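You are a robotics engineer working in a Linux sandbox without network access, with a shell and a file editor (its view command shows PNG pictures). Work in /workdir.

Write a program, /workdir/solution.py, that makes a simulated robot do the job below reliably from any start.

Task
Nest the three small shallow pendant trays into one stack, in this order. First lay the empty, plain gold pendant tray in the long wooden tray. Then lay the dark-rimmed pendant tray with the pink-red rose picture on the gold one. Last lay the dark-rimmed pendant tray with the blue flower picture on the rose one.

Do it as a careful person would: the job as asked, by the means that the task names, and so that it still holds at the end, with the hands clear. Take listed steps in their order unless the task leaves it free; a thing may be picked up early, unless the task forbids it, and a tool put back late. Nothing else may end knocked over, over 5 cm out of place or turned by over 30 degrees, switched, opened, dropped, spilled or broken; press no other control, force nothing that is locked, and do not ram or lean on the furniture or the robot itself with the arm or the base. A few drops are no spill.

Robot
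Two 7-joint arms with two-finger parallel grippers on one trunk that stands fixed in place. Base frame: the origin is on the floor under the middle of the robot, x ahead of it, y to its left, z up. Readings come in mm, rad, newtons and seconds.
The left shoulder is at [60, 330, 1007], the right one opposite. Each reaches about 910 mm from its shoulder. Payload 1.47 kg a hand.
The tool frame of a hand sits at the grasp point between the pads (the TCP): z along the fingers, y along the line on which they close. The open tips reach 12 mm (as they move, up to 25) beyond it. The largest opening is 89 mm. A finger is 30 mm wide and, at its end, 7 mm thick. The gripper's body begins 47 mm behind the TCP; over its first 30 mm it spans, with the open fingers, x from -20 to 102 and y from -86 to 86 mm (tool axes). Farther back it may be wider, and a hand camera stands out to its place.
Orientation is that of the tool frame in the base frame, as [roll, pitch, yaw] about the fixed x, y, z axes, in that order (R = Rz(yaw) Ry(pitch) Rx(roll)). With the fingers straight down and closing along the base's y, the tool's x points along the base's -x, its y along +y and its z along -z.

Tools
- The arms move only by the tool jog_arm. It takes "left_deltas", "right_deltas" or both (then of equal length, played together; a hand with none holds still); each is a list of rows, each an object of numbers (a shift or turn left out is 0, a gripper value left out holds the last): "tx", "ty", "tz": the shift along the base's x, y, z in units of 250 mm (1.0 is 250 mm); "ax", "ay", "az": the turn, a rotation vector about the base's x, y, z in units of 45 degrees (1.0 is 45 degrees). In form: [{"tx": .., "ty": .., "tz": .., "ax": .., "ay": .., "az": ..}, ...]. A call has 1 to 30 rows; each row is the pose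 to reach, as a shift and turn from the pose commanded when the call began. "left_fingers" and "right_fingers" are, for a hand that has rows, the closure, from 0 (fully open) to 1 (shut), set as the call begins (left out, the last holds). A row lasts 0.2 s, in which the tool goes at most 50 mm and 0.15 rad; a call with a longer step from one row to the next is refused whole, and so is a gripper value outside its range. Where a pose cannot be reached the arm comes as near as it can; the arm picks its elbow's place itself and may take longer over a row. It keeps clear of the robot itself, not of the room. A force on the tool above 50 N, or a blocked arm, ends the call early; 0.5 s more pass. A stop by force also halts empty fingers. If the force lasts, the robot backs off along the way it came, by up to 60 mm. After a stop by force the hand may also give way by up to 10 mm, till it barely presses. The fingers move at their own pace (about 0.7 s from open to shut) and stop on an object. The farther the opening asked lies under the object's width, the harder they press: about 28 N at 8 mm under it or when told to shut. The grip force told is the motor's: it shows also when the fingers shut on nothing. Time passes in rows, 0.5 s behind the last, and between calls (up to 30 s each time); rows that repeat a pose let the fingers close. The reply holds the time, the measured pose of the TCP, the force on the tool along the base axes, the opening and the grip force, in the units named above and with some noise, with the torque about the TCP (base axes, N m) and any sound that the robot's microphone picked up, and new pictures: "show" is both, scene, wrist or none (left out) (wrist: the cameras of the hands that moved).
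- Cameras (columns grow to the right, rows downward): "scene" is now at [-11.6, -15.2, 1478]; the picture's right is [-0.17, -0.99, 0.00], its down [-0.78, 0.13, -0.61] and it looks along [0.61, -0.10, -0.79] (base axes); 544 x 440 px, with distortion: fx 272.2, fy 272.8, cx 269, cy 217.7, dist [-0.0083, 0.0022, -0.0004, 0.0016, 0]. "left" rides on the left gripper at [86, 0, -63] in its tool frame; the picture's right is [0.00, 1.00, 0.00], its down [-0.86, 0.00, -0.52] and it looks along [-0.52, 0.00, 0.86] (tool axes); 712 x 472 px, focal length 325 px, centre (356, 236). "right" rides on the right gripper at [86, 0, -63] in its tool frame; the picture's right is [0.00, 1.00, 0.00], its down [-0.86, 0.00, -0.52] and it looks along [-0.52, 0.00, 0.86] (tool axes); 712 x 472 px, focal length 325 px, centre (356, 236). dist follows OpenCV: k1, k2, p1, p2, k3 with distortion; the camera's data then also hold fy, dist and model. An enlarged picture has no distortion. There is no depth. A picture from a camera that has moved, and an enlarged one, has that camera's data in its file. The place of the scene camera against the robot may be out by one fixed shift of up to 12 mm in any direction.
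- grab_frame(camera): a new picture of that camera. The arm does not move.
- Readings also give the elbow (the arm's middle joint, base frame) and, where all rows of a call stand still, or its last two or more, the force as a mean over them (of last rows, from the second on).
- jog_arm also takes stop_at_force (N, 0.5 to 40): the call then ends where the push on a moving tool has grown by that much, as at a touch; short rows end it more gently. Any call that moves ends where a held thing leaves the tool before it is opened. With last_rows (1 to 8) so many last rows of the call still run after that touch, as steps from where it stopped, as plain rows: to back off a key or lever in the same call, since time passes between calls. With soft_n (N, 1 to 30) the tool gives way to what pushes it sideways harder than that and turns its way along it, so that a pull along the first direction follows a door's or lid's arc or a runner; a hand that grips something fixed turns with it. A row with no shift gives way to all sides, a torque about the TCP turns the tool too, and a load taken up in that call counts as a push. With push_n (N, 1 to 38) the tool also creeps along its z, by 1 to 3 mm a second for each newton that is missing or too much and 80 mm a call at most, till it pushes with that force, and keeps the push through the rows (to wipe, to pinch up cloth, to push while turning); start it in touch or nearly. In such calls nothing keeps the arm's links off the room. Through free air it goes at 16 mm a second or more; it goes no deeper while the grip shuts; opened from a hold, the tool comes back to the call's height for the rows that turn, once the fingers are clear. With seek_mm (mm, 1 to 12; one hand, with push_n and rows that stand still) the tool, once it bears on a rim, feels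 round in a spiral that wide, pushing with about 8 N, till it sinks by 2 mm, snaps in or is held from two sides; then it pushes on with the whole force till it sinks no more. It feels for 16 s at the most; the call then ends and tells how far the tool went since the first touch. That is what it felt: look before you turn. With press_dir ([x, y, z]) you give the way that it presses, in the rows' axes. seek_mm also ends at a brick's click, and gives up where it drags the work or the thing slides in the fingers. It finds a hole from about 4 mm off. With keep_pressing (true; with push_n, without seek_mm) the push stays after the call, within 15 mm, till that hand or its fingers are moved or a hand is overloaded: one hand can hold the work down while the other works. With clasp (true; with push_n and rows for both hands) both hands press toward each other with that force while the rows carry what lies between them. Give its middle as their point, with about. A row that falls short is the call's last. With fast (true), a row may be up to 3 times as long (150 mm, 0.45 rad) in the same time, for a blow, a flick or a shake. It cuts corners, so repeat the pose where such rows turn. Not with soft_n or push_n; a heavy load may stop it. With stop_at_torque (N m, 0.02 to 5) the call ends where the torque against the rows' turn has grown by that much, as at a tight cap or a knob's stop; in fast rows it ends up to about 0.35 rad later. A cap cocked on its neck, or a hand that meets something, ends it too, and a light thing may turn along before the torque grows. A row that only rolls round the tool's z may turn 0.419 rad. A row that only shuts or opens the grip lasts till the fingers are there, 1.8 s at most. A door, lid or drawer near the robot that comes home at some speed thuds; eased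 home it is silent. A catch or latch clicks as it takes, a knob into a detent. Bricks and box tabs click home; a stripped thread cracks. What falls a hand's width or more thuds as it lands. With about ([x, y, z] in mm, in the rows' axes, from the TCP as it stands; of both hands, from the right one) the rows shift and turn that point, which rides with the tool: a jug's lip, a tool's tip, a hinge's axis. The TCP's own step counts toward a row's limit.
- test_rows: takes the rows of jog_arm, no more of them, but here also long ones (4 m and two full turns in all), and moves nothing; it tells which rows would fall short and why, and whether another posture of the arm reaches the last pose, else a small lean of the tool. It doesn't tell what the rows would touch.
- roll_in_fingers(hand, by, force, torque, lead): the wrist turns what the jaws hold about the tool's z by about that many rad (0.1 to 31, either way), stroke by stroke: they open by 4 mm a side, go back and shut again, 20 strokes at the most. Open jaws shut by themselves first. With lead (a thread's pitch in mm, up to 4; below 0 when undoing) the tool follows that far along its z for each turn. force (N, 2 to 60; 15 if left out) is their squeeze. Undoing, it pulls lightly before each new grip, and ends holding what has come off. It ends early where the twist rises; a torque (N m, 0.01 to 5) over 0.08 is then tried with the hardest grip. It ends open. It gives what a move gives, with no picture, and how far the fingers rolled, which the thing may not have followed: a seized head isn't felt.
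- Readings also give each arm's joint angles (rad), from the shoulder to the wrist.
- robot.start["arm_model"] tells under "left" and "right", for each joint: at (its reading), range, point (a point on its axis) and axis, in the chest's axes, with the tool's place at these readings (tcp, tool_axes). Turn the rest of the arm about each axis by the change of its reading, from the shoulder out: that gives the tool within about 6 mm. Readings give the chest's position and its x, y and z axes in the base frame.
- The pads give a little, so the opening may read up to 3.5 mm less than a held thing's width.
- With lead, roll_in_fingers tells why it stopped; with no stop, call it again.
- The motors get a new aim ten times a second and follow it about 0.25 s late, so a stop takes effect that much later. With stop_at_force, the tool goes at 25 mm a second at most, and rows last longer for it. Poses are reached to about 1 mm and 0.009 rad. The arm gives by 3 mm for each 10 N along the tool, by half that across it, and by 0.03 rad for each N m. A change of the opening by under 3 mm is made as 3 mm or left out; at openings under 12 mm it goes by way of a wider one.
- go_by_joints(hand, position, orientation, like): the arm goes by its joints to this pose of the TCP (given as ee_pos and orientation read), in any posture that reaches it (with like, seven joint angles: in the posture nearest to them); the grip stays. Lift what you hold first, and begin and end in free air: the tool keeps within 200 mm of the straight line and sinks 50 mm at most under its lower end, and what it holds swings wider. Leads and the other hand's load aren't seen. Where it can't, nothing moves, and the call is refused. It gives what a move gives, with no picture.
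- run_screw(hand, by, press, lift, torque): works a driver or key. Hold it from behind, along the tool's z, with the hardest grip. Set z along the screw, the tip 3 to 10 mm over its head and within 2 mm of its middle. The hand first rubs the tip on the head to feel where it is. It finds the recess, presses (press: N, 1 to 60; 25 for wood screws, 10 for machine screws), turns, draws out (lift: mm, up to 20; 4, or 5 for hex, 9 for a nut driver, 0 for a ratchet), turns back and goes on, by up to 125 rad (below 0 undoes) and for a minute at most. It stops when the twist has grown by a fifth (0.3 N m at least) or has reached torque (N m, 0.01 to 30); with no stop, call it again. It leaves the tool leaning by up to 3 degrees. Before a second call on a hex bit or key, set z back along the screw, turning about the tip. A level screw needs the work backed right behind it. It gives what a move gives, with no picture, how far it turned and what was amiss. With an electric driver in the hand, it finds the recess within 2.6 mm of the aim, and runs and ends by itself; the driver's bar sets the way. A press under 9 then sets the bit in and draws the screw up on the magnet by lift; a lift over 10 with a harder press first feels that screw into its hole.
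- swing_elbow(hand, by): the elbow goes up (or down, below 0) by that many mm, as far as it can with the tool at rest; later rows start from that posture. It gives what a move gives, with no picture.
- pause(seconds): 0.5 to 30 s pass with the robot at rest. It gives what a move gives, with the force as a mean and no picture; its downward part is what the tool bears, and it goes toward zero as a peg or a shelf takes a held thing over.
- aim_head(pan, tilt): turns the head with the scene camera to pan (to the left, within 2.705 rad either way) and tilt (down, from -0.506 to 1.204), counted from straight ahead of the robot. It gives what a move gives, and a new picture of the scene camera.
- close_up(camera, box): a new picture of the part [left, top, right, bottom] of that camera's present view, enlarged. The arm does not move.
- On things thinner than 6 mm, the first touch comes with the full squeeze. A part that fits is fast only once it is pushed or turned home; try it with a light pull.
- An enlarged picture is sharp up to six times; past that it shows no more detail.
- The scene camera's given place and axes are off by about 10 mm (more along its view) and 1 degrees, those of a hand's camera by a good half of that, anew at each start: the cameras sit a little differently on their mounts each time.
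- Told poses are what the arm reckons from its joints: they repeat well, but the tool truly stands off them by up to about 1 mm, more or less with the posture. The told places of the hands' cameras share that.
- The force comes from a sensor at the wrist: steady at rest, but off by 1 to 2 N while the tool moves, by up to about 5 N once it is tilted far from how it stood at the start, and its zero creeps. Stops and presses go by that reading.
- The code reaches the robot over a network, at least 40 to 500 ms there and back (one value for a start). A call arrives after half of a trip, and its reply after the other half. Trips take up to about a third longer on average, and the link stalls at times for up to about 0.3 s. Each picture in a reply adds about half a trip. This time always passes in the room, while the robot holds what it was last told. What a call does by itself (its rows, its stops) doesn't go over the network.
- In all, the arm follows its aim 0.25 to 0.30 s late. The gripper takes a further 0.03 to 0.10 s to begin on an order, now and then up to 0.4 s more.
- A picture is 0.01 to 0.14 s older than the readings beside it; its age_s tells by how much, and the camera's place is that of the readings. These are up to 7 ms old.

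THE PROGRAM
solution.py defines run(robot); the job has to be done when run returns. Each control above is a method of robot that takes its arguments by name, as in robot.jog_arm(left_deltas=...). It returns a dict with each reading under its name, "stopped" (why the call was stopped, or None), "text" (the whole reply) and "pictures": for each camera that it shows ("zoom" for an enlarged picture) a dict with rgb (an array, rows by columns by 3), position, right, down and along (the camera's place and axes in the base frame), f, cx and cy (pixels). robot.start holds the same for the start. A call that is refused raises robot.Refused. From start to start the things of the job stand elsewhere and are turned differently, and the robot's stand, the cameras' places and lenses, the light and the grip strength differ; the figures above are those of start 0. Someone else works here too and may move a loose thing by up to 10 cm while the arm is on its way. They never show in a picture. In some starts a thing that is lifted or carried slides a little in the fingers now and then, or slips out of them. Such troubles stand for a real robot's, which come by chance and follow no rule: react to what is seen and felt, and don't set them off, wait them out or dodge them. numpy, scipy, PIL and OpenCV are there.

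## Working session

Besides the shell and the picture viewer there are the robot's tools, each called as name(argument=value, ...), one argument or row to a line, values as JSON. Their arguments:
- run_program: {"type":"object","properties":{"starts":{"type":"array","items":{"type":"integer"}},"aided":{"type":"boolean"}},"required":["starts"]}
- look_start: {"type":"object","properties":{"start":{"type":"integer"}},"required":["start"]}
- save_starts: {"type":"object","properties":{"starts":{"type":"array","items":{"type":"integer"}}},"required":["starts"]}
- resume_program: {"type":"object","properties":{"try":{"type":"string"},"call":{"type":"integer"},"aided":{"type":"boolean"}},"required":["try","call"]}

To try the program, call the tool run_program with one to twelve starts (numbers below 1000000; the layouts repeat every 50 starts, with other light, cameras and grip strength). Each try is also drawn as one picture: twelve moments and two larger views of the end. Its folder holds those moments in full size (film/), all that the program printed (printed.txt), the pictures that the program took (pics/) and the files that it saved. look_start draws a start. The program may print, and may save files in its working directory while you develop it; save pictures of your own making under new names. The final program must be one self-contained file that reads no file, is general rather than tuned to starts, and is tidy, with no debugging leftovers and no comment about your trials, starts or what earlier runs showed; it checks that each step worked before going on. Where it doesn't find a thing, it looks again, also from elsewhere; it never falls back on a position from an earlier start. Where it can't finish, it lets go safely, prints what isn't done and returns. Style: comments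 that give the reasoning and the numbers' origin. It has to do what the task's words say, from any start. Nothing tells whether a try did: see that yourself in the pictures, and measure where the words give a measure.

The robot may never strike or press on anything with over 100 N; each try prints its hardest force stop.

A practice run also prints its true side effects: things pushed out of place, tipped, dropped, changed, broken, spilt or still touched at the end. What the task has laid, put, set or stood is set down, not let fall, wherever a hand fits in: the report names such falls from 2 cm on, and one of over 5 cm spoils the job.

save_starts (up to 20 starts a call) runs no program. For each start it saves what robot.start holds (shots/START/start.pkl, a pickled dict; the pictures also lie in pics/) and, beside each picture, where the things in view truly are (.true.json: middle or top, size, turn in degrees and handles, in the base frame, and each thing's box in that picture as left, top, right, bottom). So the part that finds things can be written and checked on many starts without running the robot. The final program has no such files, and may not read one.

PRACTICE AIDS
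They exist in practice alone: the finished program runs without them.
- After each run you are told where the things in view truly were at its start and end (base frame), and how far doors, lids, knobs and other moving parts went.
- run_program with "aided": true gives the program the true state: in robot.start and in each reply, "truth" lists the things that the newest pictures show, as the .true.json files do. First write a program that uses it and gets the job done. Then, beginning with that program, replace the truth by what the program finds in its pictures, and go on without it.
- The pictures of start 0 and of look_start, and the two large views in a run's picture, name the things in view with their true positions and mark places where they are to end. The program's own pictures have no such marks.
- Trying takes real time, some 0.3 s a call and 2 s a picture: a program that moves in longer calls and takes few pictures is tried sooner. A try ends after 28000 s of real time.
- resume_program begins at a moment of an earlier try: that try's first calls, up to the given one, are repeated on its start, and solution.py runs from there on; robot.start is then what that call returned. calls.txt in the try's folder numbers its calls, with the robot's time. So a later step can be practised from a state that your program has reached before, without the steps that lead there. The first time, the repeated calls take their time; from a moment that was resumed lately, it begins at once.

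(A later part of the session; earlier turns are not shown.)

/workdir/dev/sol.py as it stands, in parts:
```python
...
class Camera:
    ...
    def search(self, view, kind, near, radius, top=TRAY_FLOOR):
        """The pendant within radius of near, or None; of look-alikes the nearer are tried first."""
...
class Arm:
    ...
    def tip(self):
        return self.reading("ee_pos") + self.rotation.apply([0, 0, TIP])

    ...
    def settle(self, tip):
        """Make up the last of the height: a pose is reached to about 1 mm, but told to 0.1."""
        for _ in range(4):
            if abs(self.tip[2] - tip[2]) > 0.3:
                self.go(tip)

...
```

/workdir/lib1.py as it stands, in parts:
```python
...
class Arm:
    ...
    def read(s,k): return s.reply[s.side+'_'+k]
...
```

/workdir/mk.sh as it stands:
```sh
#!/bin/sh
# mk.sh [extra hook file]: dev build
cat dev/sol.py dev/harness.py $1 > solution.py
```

```bash
cd /workdir && awk '/#93 /,/#260 /' runs/021_start15/debug.txt | grep -v "measure \|measure_tray\|>> locate" | sed 's/ q \[[^]]*\]//' | cut -c1-190 | head -220
```

```text
      #93 l t127 4 [745.6 311.6 888.9] F [-0.6, -0.1, -0.5] gap 88.7 
   locate  -> (left, Disc([743.1 310.3 762.9] tilt 0.3 eye 32.0)) obst () TRUE empt [662.4  -3.9] z767 t0 e310; tray [705.0, -25.0, 764.0] -25.0; blue [ 826.6 -290.7] z763 t0 e113; rose [742
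      #96 l t129 8 [647.1   4.3 960.6] F [-0.2, 0.2, -0.2] gap 88.7 
     plan_grip (left, Disc([743.1 310.3 762.9] tilt 0.3 eye 32.0), False, 2) -> ([743.1 310.3], 45.0, 45.0, 760.0) 
>> pick_up (left, rose, Disc([743.1 310.3 762.9] tilt 0.3 eye 32.0), ([743.1 310.3], 45.0, 45.0, 760.0), 0)
      #98 l t135 25 [743.3 309.1 890.2] F [-0.2, 0.0, 0.5] gap 88.7 
      #99 l t137 3 [743.7 310.7 799.5] F [-0.4, 0.0, -0.4] gap 44.8 
      #102 l t139 8 [742.9 310.9 764.7] F [-0.3, -0.4, 0.0] gap 44.8 
      #103 l t141 10 [743.7 310.  758.5] F [-0.3, -0.1, 0.4] gap 44.8 stopped in row 7 (left hand): the force on the tool changed by as much as was as
     touch_down ([743.6 310.7 758.5]) -> 0.0 
      #104 l t142 1 [743.8 310.4 760.1] F [-0.6, 0.5, 2.5] gap 31.7 
      #105 l t144 3 [743.2 310.2 780.9] F [0.0, -0.1, -0.2] gap 31.7 
>> lay (left, rose)
>> sight (left, rose, [661.8  -3.7], 175.0)
      #106 l t149 25 [623.3  35.  783.9] F [0.0, -0.1, 0.1] gap 22.0 stopped in row 25 (left hand): the held thing left the tool; the commanded pose 
!! sight Mishap('the rose pendant is not in the fingers')
!! lay Mishap('the rose pendant is not in the fingers')
      #107 l t150 2 [623.3  35.1 800.5] F [-0.5, 0.1, -0.4] gap 22.0 
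      #108 l t151 2 [622.5  34.7 888.6] F [-0.2, -0.2, -0.9] gap 88.4 
   locate  -> (left, Disc([633.9  54.  773. ] tilt 23.7 eye 124.0)) obst ([661.9  -4. ]) TRUE empt [662.4  -3.9] z767 t0 e310; tray [705.0, -25.0, 764.0] -25.0; blue [ 826.6 -290.7] z763 t0 
      #111 l t152 2 [6.464e+02 2.000e-01 9.609e+02] F [-0.1, -0.2, 0.3] gap 88.7 
     plan_grip (left, Disc([633.9  54.  773. ] tilt 23.7 eye 124.0), False, 2) -> None 
>> nudge (left, Disc([633.9  54.  773. ] tilt 23.7 eye 124.0))
      #113 l t159 26 [650.2  88.  890.8] F [-0.6, -0.1, -0.2] gap 88.7 
      #114 l t160 3 [650.8  89.9 799.1] F [-0.5, 0.1, 0.3] gap 0.0 
      #115 l t162 9 [650.1  88.9 774.4] F [-0.4, -0.3, 0.3] gap 0.0 
      #116 l t167 18 [635.8  56.7 774.6] F [-0.4, -0.1, 0.0] gap 0.0 
      #117 l t168 2 [635.4  56.8 799.9] F [-0.3, 0.0, -0.2] gap 0.0 
      #118 l t169 3 [634.3  54.  890.3] F [-0.4, -0.2, -0.2] gap 88.7 
   locate  -> (left, Disc([630.7  48.7 766.6] tilt 0.3 eye 124.0)) obst ([664.7  -5.3]) TRUE empt [662.4  -3.9] z767 t0 e310; tray [705.0, -25.0, 764.0] -25.0; blue [ 826.6 -290.7] z763 t0 e
      #121 l t170 2 [655.7  20.2 960.3] F [-0.3, 0.1, 0.1] gap 88.7 
     plan_grip (left, Disc([630.7  48.7 766.6] tilt 0.3 eye 124.0), False, 2) -> None 
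>> slide (left, rose, Disc([630.7  48.7 766.6] tilt 0.3 eye 124.0))
     slide_goal (left, Disc([630.7  48.7 766.6] tilt 0.3 eye 124.0)) -> [618.7  24.7] 
     plan_slide (left, Disc([630.7  48.7 766.6] tilt 0.3 eye 124.0), [618.7  24.7]) -> ([-11.2 -22.4], [269.1 271.9]) 
      #123 l t174 11 [630.7  48.5 889.1] F [-0.3, -0.1, -0.1] gap 88.7 
      #124 l t176 4 [633.9  54.6 818.1] F [-0.4, -1.2, 0.0] gap 88.7 
      #127 l t178 1 [633.7  54.9 797.5] F [-0.4, -0.8, -0.1] gap 0.0 
      #128 l t179 4 [633.2  54.1 779.5] F [-0.5, -1.0, 0.1] gap 0.0 
      #129 l t181 10 [633.3  53.7 772.9] F [-0.3, -0.9, 0.5] gap 0.0 stopped in row 7 (left hand): the force on the tool changed by as much as was as
     touch_down ([633.4  54.5 772.9], [-11.2 -22.4]) -> 0.0 
      #130 l t184 10 [620.4  27.7 772.6] F [-0.2, 0.1, 2.7] gap 0.0 
      #131 l t185 3 [619.2  28.2 811.9] F [-0.3, -0.8, -0.2] gap 0.0 
      #132 l t186 4 [620.1  24.3 891.2] F [-0.5, 0.0, 0.2] gap 88.7 
   locate  -> (left, Disc([618.3  24.3 767.3] tilt 0.3 eye 120.0)) obst ([664.3  -5.7]) TRUE empt [662.4  -3.9] z767 t0 e310; tray [705.0, -25.0, 764.0] -25.0; blue [ 826.6 -290.7] z763 t0 e
      #135 l t188 2 [669.4  47.6 959.6] F [-0.2, 0.3, -0.3] gap 88.7 
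     plan_grip (left, Disc([618.3  24.3 767.3] tilt 0.3 eye 120.0), False, 2) -> ([619.3  23.2], 340.0, 45.0, 764.0) 
>> pick_up (left, rose, Disc([618.3  24.3 767.3] tilt 0.3 eye 120.0), ([619.3  23.2], 340.0, 45.0, 764.0), 0)
      #137 l t192 11 [619.4  23.8 890.2] F [-0.2, 0.0, -0.2] gap 88.7 
      #138 l t193 3 [618.7  22.1 798.9] F [-0.2, -0.1, -0.2] gap 45.2 
      #141 l t195 7 [619.4  22.8 768.6] F [-0.2, 0.2, 0.0] gap 45.2 
      #142 l t197 10 [619.8  23.  762.8] F [-0.6, 0.1, 0.5] gap 45.2 stopped in row 7 (left hand): the force on the tool changed by as much as was as
     touch_down ([619.6  22.8 762.5]) -> 0.3 
      #143 l t198 1 [619.9  22.4 764.2] F [-0.6, -0.6, 3.1] gap 31.7 
      #144 l t199 3 [619.7  23.3 781.7] F [-0.5, 0.0, -0.3] gap 31.7 
>> lay (left, rose)
>> sight (left, rose, [661.9  -3.5], 195.0)
      #145 l t204 22 [611.4  10.4 782.4] F [-0.2, 0.0, 0.2] gap 22.0 stopped in row 22 (left hand): the held thing left the tool; the commanded pose 
!! sight Mishap('the rose pendant is not in the fingers')
!! lay Mishap('the rose pendant is not in the fingers')
      #146 l t205 2 [611.4  10.2 800.4] F [-0.2, -0.2, 0.0] gap 22.0 
      #147 l t206 2 [611.1  10.6 888.6] F [-0.2, -0.2, -0.7] gap 88.7 
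   locate  -> (left, Disc([611.8   6.1 766.6] tilt 0.1 eye 336.0)) obst ([6.698e+02 1.000e-01]) TRUE empt [6.685e+02 1.000e-01] z767 t0 e309; tray [710.0, -23.0, 764.0] -26.0; blue [ 826.6 -
      #150 l t208 2 [656.   19.  960.8] F [0.3, 0.6, -0.1] gap 88.7 
     plan_grip (left, Disc([611.8   6.1 766.6] tilt 0.1 eye 336.0), False, 2) -> ([617.6   7.6], 45.0, 45.0, 764.0) 
>> pick_up (left, rose, Disc([611.8   6.1 766.6] tilt 0.1 eye 336.0), ([617.6   7.6], 45.0, 45.0, 764.0), 0)
      #152 l t214 23 [617.6   7.  890.3] F [-0.3, 0.0, 0.0] gap 88.7 
      #153 l t215 3 [617.5   7.5 800.3] F [-0.4, -0.3, -0.4] gap 44.8 
      #156 l t217 7 [618.8   8.5 768.6] F [-0.1, 0.1, -0.2] gap 44.8 
      #157 l t219 10 [618.3   8.1 762.7] F [-0.2, -0.1, 0.1] gap 44.8 stopped in row 7 (left hand): the force on the tool changed by as much as was as
     touch_down ([618.5   8.1 762.5]) -> 0.2 
      #158 l t220 1 [618.7   7.5 764. ] F [-0.6, 0.1, 3.2] gap 31.7 
      #159 l t221 3 [618.1   8.7 781.8] F [-0.3, 0.1, -0.2] gap 31.7 
>> lay (left, rose)
>> sight (left, rose, [6.663e+02 2.000e-01], 170.0)
      #160 l t225 19 [623.8  25.  782.4] F [-0.4, -0.1, -0.1] gap 21.6 stopped in row 14 (left hand): the held thing left the tool; the commanded pose 
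!! sight Mishap('the rose pendant is not in the fingers')
!! lay Mishap('the rose pendant is not in the fingers')
      #161 l t226 2 [623.4  25.1 800. ] F [-0.2, 0.1, 0.4] gap 21.6 
      #162 l t227 3 [623.4  25.  888.9] F [-0.2, -0.2, -0.7] gap 88.4 
   locate  -> (left, Disc([631.   19.  766.4] tilt 0.3 eye 68.0)) obst ([671.  -5.]) TRUE empt [670.4  -4.9] z767 t0 e310; tray [712.0, -27.0, 764.0] -26.0; blue [ 826.6 -290.7] z763 t0 e113
      #165 l t228 2 [635.2 -18.9 961.5] F [-0.3, 0.0, -0.1] gap 88.4 
     plan_grip (left, Disc([631.   19.  766.4] tilt 0.3 eye 68.0), False, 2) -> ([630.6  20.4], 315.0, 45.0, 764.0) 
>> pick_up (left, rose, Disc([631.   19.  766.4] tilt 0.3 eye 68.0), ([630.6  20.4], 315.0, 45.0, 764.0), 0)
      #167 l t235 28 [630.5  19.8 889.4] F [-0.2, 0.0, -0.2] gap 88.4 
      #168 l t237 2 [630.5  20.4 800.3] F [-0.3, 0.0, -0.2] gap 45.2 
      #171 l t239 7 [630.7  20.7 769. ] F [-0.4, -0.1, 0.0] gap 45.2 
      #172 l t241 10 [630.7  20.1 762.4] F [-0.3, 0.1, 0.1] gap 45.2 stopped in row 6 (left hand): the force on the tool changed by as much as was as
     touch_down ([630.5  20.1 762.5]) -> -0.1 
      #173 l t242 1 [631.4  20.  764. ] F [0.3, -0.2, 2.4] gap 31.7 
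      #174 l t243 3 [629.4  20.2 781.2] F [-0.3, 0.0, -0.1] gap 31.7 
>> lay (left, rose)
>> sight (left, rose, [670.1  -5.1], 190.0)
      #175 l t244 19 [628.4  18.8 782. ] F [0.0, -0.2, 0.0] gap 22.3 stopped in row 4 (left hand): the held thing left the tool; the commanded pose i
!! sight Mishap('the rose pendant is not in the fingers')
!! lay Mishap('the rose pendant is not in the fingers')
      #176 l t245 2 [629.   18.7 800.5] F [-0.2, 0.1, 0.1] gap 22.3 
      #177 l t247 2 [628.2  19.5 889.5] F [0.0, 0.1, 0.0] gap 88.7 
   locate  -> (left, Disc([636.8  17.3 766.9] tilt 0.2 eye 60.0)) obst ([672.8  -4.7]) TRUE empt [671.4  -4.9] z767 t0 e310; tray [714.0, -27.0, 764.0] -26.0; blue [ 826.6 -290.7] z763 t0 e1
      #180 l t248 2 [668.6  44.7 959.9] F [-0.6, -0.3, -0.2] gap 88.7 
     plan_grip (left, Disc([636.8  17.3 766.9] tilt 0.2 eye 60.0), False, 2) -> None 
     plan_grip (left, Disc([636.8  17.3 766.9] tilt 0.0 eye None), False, 2) -> ([635.8  18.4], 340.0, 45.0, 764.0) 
>> turn (left, rose, Disc([636.8  17.3 766.9] tilt 0.2 eye 60.0), ([635.8  18.4], 340.0, 45.0, 764.0))
      #182 l t251 6 [636.8  17.7 890.7] F [-0.6, -0.3, -0.2] gap 88.7 
      #183 l t252 3 [636.7  18.3 799. ] F [-0.3, 0.0, -0.2] gap 88.7 
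      #186 l t254 1 [636.9  18.1 799.5] F [-0.3, 0.2, -0.2] gap 0.0 
      #187 l t255 6 [637.3  17.2 773.3] F [0.0, 0.0, 0.0] gap 0.0 
      #188 l t258 10 [636.7  16.7 766.3] F [-0.7, 0.1, 0.7] gap 0.0 stopped in row 8 (left hand): the force on the tool changed by as much as was as
     touch_down ([636.7  17.2 767.5]) -> -1.2 
      #189 l t260 12 [636.6  16.7 766.3] F [-0.5, 0.5, 3.6] gap 0.0 
      #190 l t262 3 [636.4  17.1 798.9] F [-0.4, -0.2, -0.5] gap 0.0 
      #191 l t263 3 [637.1  17.2 889.7] F [-0.1, -0.4, -0.4] gap 88.7 
   locate  -> (left, Disc([637.9  16.8 766.7] tilt 0.2 eye 128.0)) obst ([673.9  -5.2]) TRUE empt [671.4  -4.9] z767 t0 e310; tray [714.0, -27.0, 764.0] -26.0; blue [ 826.6 -290.7] z763 t0 e
      #194 l t264 2 [658.5  23.4 960.7] F [-0.4, 0.1, -0.1] gap 88.7 
     plan_grip (left, Disc([637.9  16.8 766.7] tilt 0.2 eye 128.0), False, 2) -> ([636.9  18. ], 340.0, 45.0, 764.0) 
>> pick_up (left, rose, Disc([637.9  16.8 766.7] tilt 0.2 eye 128.0), ([636.9  18. ], 340.0, 45.0, 764.0), 0)
      #196 l t266 2 [635.4  17.9 889.2] F [-0.3, -0.2, 0.0] gap 88.7 
      #197 l t267 2 [637.7  18.3 799.9] F [-0.1, 0.1, -0.3] gap 45.5 
      #200 l t270 7 [636.6  16.9 768.7] F [-0.3, -0.3, 0.5] gap 45.2 
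      #201 l t271 10 [637.5  17.2 762.6] F [-0.2, 0.1, 0.3] gap 45.5 stopped in row 6 (left hand): the force on the tool changed by as much as was as
     touch_down ([636.9  17.6 762.5]) -> 0.1 
      #202 l t272 1 [637.9  17.2 764. ] F [0.4, 0.2, 2.3] gap 32.0 
      #203 l t274 3 [635.9  17.1 782. ] F [0.0, -0.5, -0.2] gap 32.0 
>> lay (left, rose)
>> sight (left, rose, [671.1  -3.1], 190.0)
      #204 l t278 22 [621.8  14.4 783.2] F [-0.3, 0.2, -0.1] gap 31.7 
     is_nested (Disc([669.5  -7.5 767.5] tilt 0.5 eye 312.0), 0) -> True 
   sight  -> [670.1  -8.6] 
>> lower (left, rose, [670.1  -8.6], 767.0, 190.0)
      #208 l t280 3 [670.   -9.2 782.2] F [-0.5, -0.1, 0.0] gap 21.6 stopped in row 3 (left hand): the held thing left the tool; the commanded pose i
!! lower Mishap('the rose pendant is not in the fingers')
!! lay Mishap('the rose pendant is not in the fingers')
      #209 l t281 2 [670.1  -9.1 799.7] F [-0.3, -0.3, -0.4] gap 21.6 
      #210 l t283 3 [663.6  -5.3 890.9] F [-0.5, -0.1, 0.4] gap 88.7 
   locate  -> (left, Disc([671.8  -3.7 769.6] tilt 0.3 eye 328.0)) obst () TRUE empt [669.4  -8. ] z767 t0 e311; tray [712.0, -29.0, 764.0] -25.0; blue [ 826.6 -290.7] z763 t0 e113; rose [67
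      #213 l t284 2 [653.8  15.4 959.2] F [-0.1, 0.0, -0.8] gap 88.7 
     plan_grip (left, Disc([671.8  -3.7 769.6] tilt 0.3 eye 328.0), True, 2) -> ([671.8  -3.7], 340.0, 45.0, 764.0) 
>> pick_up (left, rose, Disc([671.8  -3.7 769.6] tilt 0.3 eye 328.0), ([671.8  -3.7], 340.0, 45.0, 764.0), 1)
      #215 l t291 22 [ 6.659e+02 -8.000e-01  8.890e+02] F [-0.2, -0.2, -0.2] gap 88.7 
      #216 l t292 2 [672.2  -3.5 802. ] F [-0.1, -0.1, 0.6] gap 45.5 
      #219 l t296 18 [671.8  -3.5 765.4] F [-0.3, 0.1, -0.1] gap 45.2 
      #220 l t297 1 [673.   -3.2 765.9] F [-0.5, -0.2, -0.3] gap 45.2 
      #221 l t298 1 [671.6  -3.7 767.3] F [-0.3, 0.0, -0.2] gap 45.5 
      #222 l t299 1 [672.1  -4.  765.9] F [-0.4, -0.2, -0.3] gap 45.2 
      #223 l t299 1 [672.6  -3.5 766.8] F [-0.3, 0.0, -0.2] gap 45.5 
      #224 l t301 1 [672.9  -4.2 769.9] F [-0.5, -0.4, 3.4] gap 22.3 
      #225 l t302 2 [671.8  -2.6 780.1] F [-0.3, -0.2, -0.1] gap 22.3 
!! pick_up Mishap('the rose pendant is not in the fingers')
      #226 l t303 2 [672.2  -2.5 800.7] F [-0.5, -0.1, -0.1] gap 22.3 
      #227 l t304 2 [665.9   0.9 889.8] F [-0.2, 0.1, -0.2] gap 88.7 
   locate  -> (left, Disc([672.4  -1.8 769.6] tilt 0.3 eye 296.0)) obst () TRUE empt [669.4  -8. ] z767 t0 e311; tray [712.0, -29.0, 764.0] -25.0; blue [ 826.6 -290.7] z763 t0 e113; rose [67
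      #230 l t306 2 [657.2  20.2 960.6] F [-0.3, 0.3, 0.0] gap 88.7 
     plan_grip (left, Disc([672.4  -1.8 769.6] tilt 0.3 eye 296.0), True, 2) -> ([672.4  -1.8], 310.0, 45.0, 764.0) 
>> pick_up (left, rose, Disc([672.4  -1.8 769.6] tilt 0.3 eye 296.0), ([672.4  -1.8], 310.0, 45.0, 764.0), 1)
      #232 l t308 5 [666.8   1.3 889. ] F [-0.1, -0.3, 0.0] gap 88.7 
      #233 l t310 2 [672.9  -1.9 800. ] F [-0.3, -0.1, 0.0] gap 44.8 
      #236 l t315 17 [672.2  -1.5 767.5] F [-0.4, 0.0, 0.2] gap 44.8 
      #237 l t316 1 [672.   -2.3 767. ] F [-0.4, -0.4, 0.1] gap 44.8 
      #238 l t316 1 [673.   -2.9 767.5] F [-0.6, 0.0, -0.1] gap 44.8 
      #239 l t317 1 [671.4  -1.1 765.1] F [-0.5, 0.3, -0.5] gap 44.8 
      #240 l t318 1 [673.   -3.1 767.9] F [-0.3, 0.0, 0.0] gap 44.8 
      #241 l t320 1 [674.2  -3.  769.9] F [0.1, -0.4, 3.7] gap 22.0 
      #242 l t320 2 [670.7  -1.6 780.7] F [-0.1, 0.0, 0.0] gap 22.0 
!! pick_up Mishap('the rose pendant is not in the fingers')
      #243 l t322 2 [671.1  -1.8 800.4] F [-0.7, -0.2, -0.4] gap 22.0 
      #244 l t323 2 [6.670e+02 6.000e-01 8.896e+02] F [-0.4, 0.0, -0.3] gap 88.4 
   locate  -> (left, Disc([ 6.720e+02 -7.000e-01  7.702e+02] tilt 0.3 eye 296.0)) obst () TRUE empt [669.4  -8. ] z767 t0 e311; tray [712.0, -29.0, 764.0] -25.0; blue [ 826.6 -290.7] z763 t0
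      #247 l t325 2 [665.4  39.1 959.9] F [-0.4, 0.3, 0.2] gap 88.4 
     plan_grip (left, Disc([ 6.720e+02 -7.000e-01  7.702e+02] tilt 0.3 eye 296.0), True, 5) -> ([672.   -0.7], 310.0, 45.0, 764.0) 
>> pick_up (left, rose, Disc([ 6.720e+02 -7.000e-01  7.702e+02] tilt 0.3 eye 296.0), ([672.   -0.7], 310.0, 45.0, 764.0), 1)
      #249 l t326 2 [666.8   1.6 889.4] F [-0.1, -0.1, -0.3] gap 88.4 
      #250 l t328 2 [ 6.727e+02 -6.000e-01  8.006e+02] F [-0.1, 0.4, 0.1] gap 44.8 
      #253 l t332 17 [671.5  -0.9 766.4] F [-0.2, 0.1, -0.2] gap 44.8 
      #254 l t333 1 [ 6.719e+02 -5.000e-01  7.669e+02] F [-0.3, -0.1, 0.4] gap 31.1 
      #255 l t334 3 [672.2  -1.2 782.7] F [-0.6, 0.0, -0.2] gap 31.1 
>> lay (left, rose)
>> sight (left, rose, [667.2 -11.3], 195.0)
      #256 l t338 18 [6.336e+02 1.000e-01 7.829e+02] F [-0.3, -0.2, -0.5] gap 19.6 stopped in row 13 (left hand): the held thing left the tool; the commanded pose 
!! sight Mishap('the rose pendant is not in the fingers')
!! lay Mishap('the rose pendant is not in the fingers')
      #257 l t338 2 [6.334e+02 2.000e-01 8.006e+02] F [-0.2, 0.1, -0.4] gap 22.9 
      #258 l t340 2 [6.331e+02 1.000e-01 8.886e+02] F [-0.3, -0.3, -0.9] gap 88.7 
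   locate  -> (left, Disc([636.5   6.7 767.2] tilt 0.5 eye 248.0)) obst ([670.5  -7.3]) TRUE empt [669.4  -8. ] z767 t0 e311; tray [712.0, -29.0, 764.0] -25.0; blue [ 826.6 -290.7] z763 t0 e
      #261 l t341 2 [664.7  36.9 961. ] F [-0.4, -0.3, -0.6] gap 88.7 
     plan_grip (left, Disc([636.5   6.7 767.2] tilt 0.5 eye 248.0), False, 2) -> None 
>> slide (left, rose, Disc([636.5   6.7 767.2] tilt 0.5 eye 248.0))
     slide_goal (left, Disc([636.5   6.7 767.2] tilt 0.5 eye 248.0)) -> [616.5  10.7] 
     plan_slide (left, Disc([636.5   6.7 767.2] tilt 0.5 eye 248.0), [616.5  10.7]) -> ([-24.5   4.9], [197.8 198.5]) 
      #263 l t344 6 [636.7   5.8 890.3] F [-0.4, -0.2, -0.2] gap 88.7 
      #264 l t345 4 [643.2   5.5 818. ] F [-0.8, -0.5, -0.6] gap 88.7 
      #267 l t347 1 [641.9   5.8 798.8] F [-0.4, -0.7, -0.3] gap 0.0 
      #268 l t348 4 [643.1   5.4 779.4] F [-0.6, -0.3, -0.4] gap 0.0 
      #269 l t350 10 [643.5   6.4 773. ] F [-0.8, -0.4, 0.4] gap 0.0 stopped in row 7 (left hand): the force on the tool changed by as much as was as
     touch_down ([642.7   5.8 773.6], [-24.5   4.9]) -> -0.6 
      #270 l t353 9 [618.9   9.8 772.7] F [0.2, -0.8, 1.9] gap 0.0 
      #271 l t354 3 [618.9   9.7 811.9] F [-0.4, -0.3, -0.5] gap 0.0 
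      #272 l t355 4 [616.3  10.9 889.4] F [-0.2, -0.4, -0.2] gap 88.7 
   locate  -> (left, Disc([612.8  10.2 767.1] tilt 0.5 eye 248.0)) obst ([670.8  -7.8]) TRUE empt [669.4  -8. ] z767 t0 e311; tray [712.0, -29.0, 764.0] -25.0; blue [ 826.6 -290.7] z763 t0 e
      #275 l t357 2 [654.8  18.  959.6] F [-0.4, -0.2, -0.4] gap 88.7 
     plan_grip (left, Disc([612.8  10.2 767.1] tilt 0.5 eye 248.0), False, 2) -> None 
     plan_grip (left, Disc([612.8  10.2 767.1] tilt 0.0 eye None), False, 2) -> ([617.2   9.4], 20.0, 45.0, 764.0) 
>> turn (left, rose, Disc([612.8  10.2 767.1] tilt 0.5 eye 248.0), ([617.2   9.4], 20.0, 45.0, 764.0))
      #277 l t361 14 [613.2  10.3 891. ] F [0.0, 0.3, -0.1] gap 88.7 
      #278 l t362 3 [612.4   9.8 799.4] F [-0.5, 0.3, -0.2] gap 88.7 
      #281 l t364 1 [612.5   9.9 799.6] F [-0.3, 0.2, -0.1] gap 0.0 
      #282 l t366 6 [612.9  10.7 773. ] F [-0.3, 0.0, -0.3] gap 0.0 
      #283 l t368 10 [612.9  10.9 766.5] F [-0.4, -0.1, 0.1] gap 0.0 stopped in row 7 (left hand): the force on the tool changed by as much as was as
     touch_down ([612.8  11.  766.9]) -> -0.4 
      #284 l t371 14 [612.8  10.9 766.4] F [-0.4, -0.7, 3.0] gap 0.0 
      #285 l t372 3 [612.8  11.4 799.3] F [-0.3, 0.1, -0.3] gap 0.0 
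      #286 l t373 3 [612.2   9.9 889.6] F [-0.4, 0.2, -0.4] gap 88.7 
   locate  -> (left, Disc([613.6  12.  766.4] tilt 0.3 eye 172.0)) obst ([671.6  -8. ]) TRUE empt [669.4  -8. ] z767 t0 e311; tray [712.0, -29.0, 764.0] -25.0; blue [ 826.6 -290.7] z763 t0 e
      #289 l t375 2 [642.1  -8.  960.7] F [-0.3, -0.2, 0.3] gap 88.7 
     plan_grip (left, Disc([613.6  12.  766.4] tilt 0.3 eye 172.0), False, 2) -> ([618.   11.2], 20.0, 45.0, 764.0) 
>> pick_up (left, rose, Disc([613.6  12.  766.4] tilt 0.3 eye 172.0), ([618.   11.2], 20.0, 45.0, 764.0), 0)
      #291 l t377 2 [617.   10.9 889.5] F [-0.3, 0.1, -0.3] gap 88.7 
      #292 l t378 2 [617.8  11.3 799.7] F [-0.6, 0.1, -0.2] gap 44.8 
      #295 l t381 7 [618.5  10.7 768.3] F [-0.5, -0.1, 0.1] gap 44.8 
      #296 l t383 10 [618.3  11.4 762.6] F [-0.1, -0.3, 0.6] gap 45.2 stopped in row 7 (left hand): the force on the tool changed by as much as was as
     touch_down ([618.   11.2 762.5]) -> 0.1 
```

```bash
cd /workdir && cat > slips.py <<'E'
import glob,re,sys
for d in sorted(glob.glob('runs/*/debug.txt')):
    L=open(d).read().split('\n'); out=[]; kind='?'; t0=None; held=0; tot=0
    picks=0
    for l in L:
        m=re.match(r'>> pick_up \((\w)\w+, (\w)',l)
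        if m: kind=m.group(1)+m.group(2); picks+=1
        if 'held thing left' in l:
            m=re.search(r'#(\d+) \w t(\d+) (\d+) .*row (\d+)',l)
            if m: out.append('%s(%s/%s)'%(kind,m.group(4),m.group(3)))
    if picks: print(d.split('/')[1],picks,' '.join(out))
E
python slips.py
```

```text
010_start0 7 rg(5/14) rb(7/9) rb(2/2)
010_start8 3 
011_start18 13 lr(14/14) lb(7/7)
011_start4 16 
011_start8 16 
011_start9 16 rg(6/13) rg(9/9) lr(3/3) lr(6/6)
014_start11 16 rb(12/12)
014_start12 20 
014_start17 22 
014_start58 46 lr(6/12) lg(4/4) lg(3/3) rb(8/12)
015_start12 16 
015_start16 19 lr(3/3) rb(4/4)
015_start19 17 
015_start58 15 lr(3/3) lr(1/13)
016_start12 4 
018_start12 1 
019_start10 20 
019_start108 14 
019_start14 91 rg(1/1) lg(3/3) lg(3/3) lg(4/4)
019_start3 11 
019_start62 24 lg(3/3) lg(1/2) lg(12/14) lr(6/9) lr(3/3) lb(15/20)
019_start7 22 
021_start1 6 rg(7/8)
021_start13 3 
021_start14 8 lr(13/20) lr(3/3) lr(7/19)
021_start15 11 lr(25/25) lr(22/22) lr(14/19) lr(4/19) lr(3/3) lr(13/18)
021_start16 4 rg(12/16)
021_start5 4 
021_start6 4 
021_start7 5 
```

```bash
cd /workdir && cp dev/sol.py dev/sol_v4.py && python - <<'E'
s=open('dev/sol.py').read()
s=s.replace('''        for _ in range(4):
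            if abs(self.tip[2] - tip[2]) > 0.3:''','''        for _ in range(8):
            if abs(self.tip[2] - tip[2]) > 0.3:''')
open('dev/sol.py','w').write(s)
E
./mk.sh
cat > chk.py <<'E'
# paste 'truly, at the end' lines on stdin
import sys,re,numpy as np
for l in sys.stdin:
    P={}
    for n,k in (('empty pendant tray','g'),('rose pendant','r'),('bluebell pendant','b')):
        m=re.search(n+r' middle \[(.*?)\], turned (\S+)',l)
        if m:
            v=np.array(eval(m.group(1))); a=np.radians(float(m.group(2))+90); P[k]=v-4*np.array([np.cos(a),np.sin(a),0])
    m=re.search(r'work tray top \[(.*?)\], turned (\S+)',l)
    if len(P)<3: print(l[:8],'missing',P); continue
    s=''
    if m:
        t=np.array(eval(m.group(1))); a=np.radians(float(m.group(2))); d=(P['g']-t)[:2]
        s='in tray along %.0f across %.0f'%(d@[np.cos(a),np.sin(a)],d@[-np.sin(a),np.cos(a)])
    print(l[:4],'z',[P[k][2] for k in 'grb'],'rose-gold %.1f blue-rose %.1f'%(np.linalg.norm((P['r']-P['g'])[:2]),np.linalg.norm((P['b']-P['r'])[:2])),s)
E
```

```text
(no output)
```

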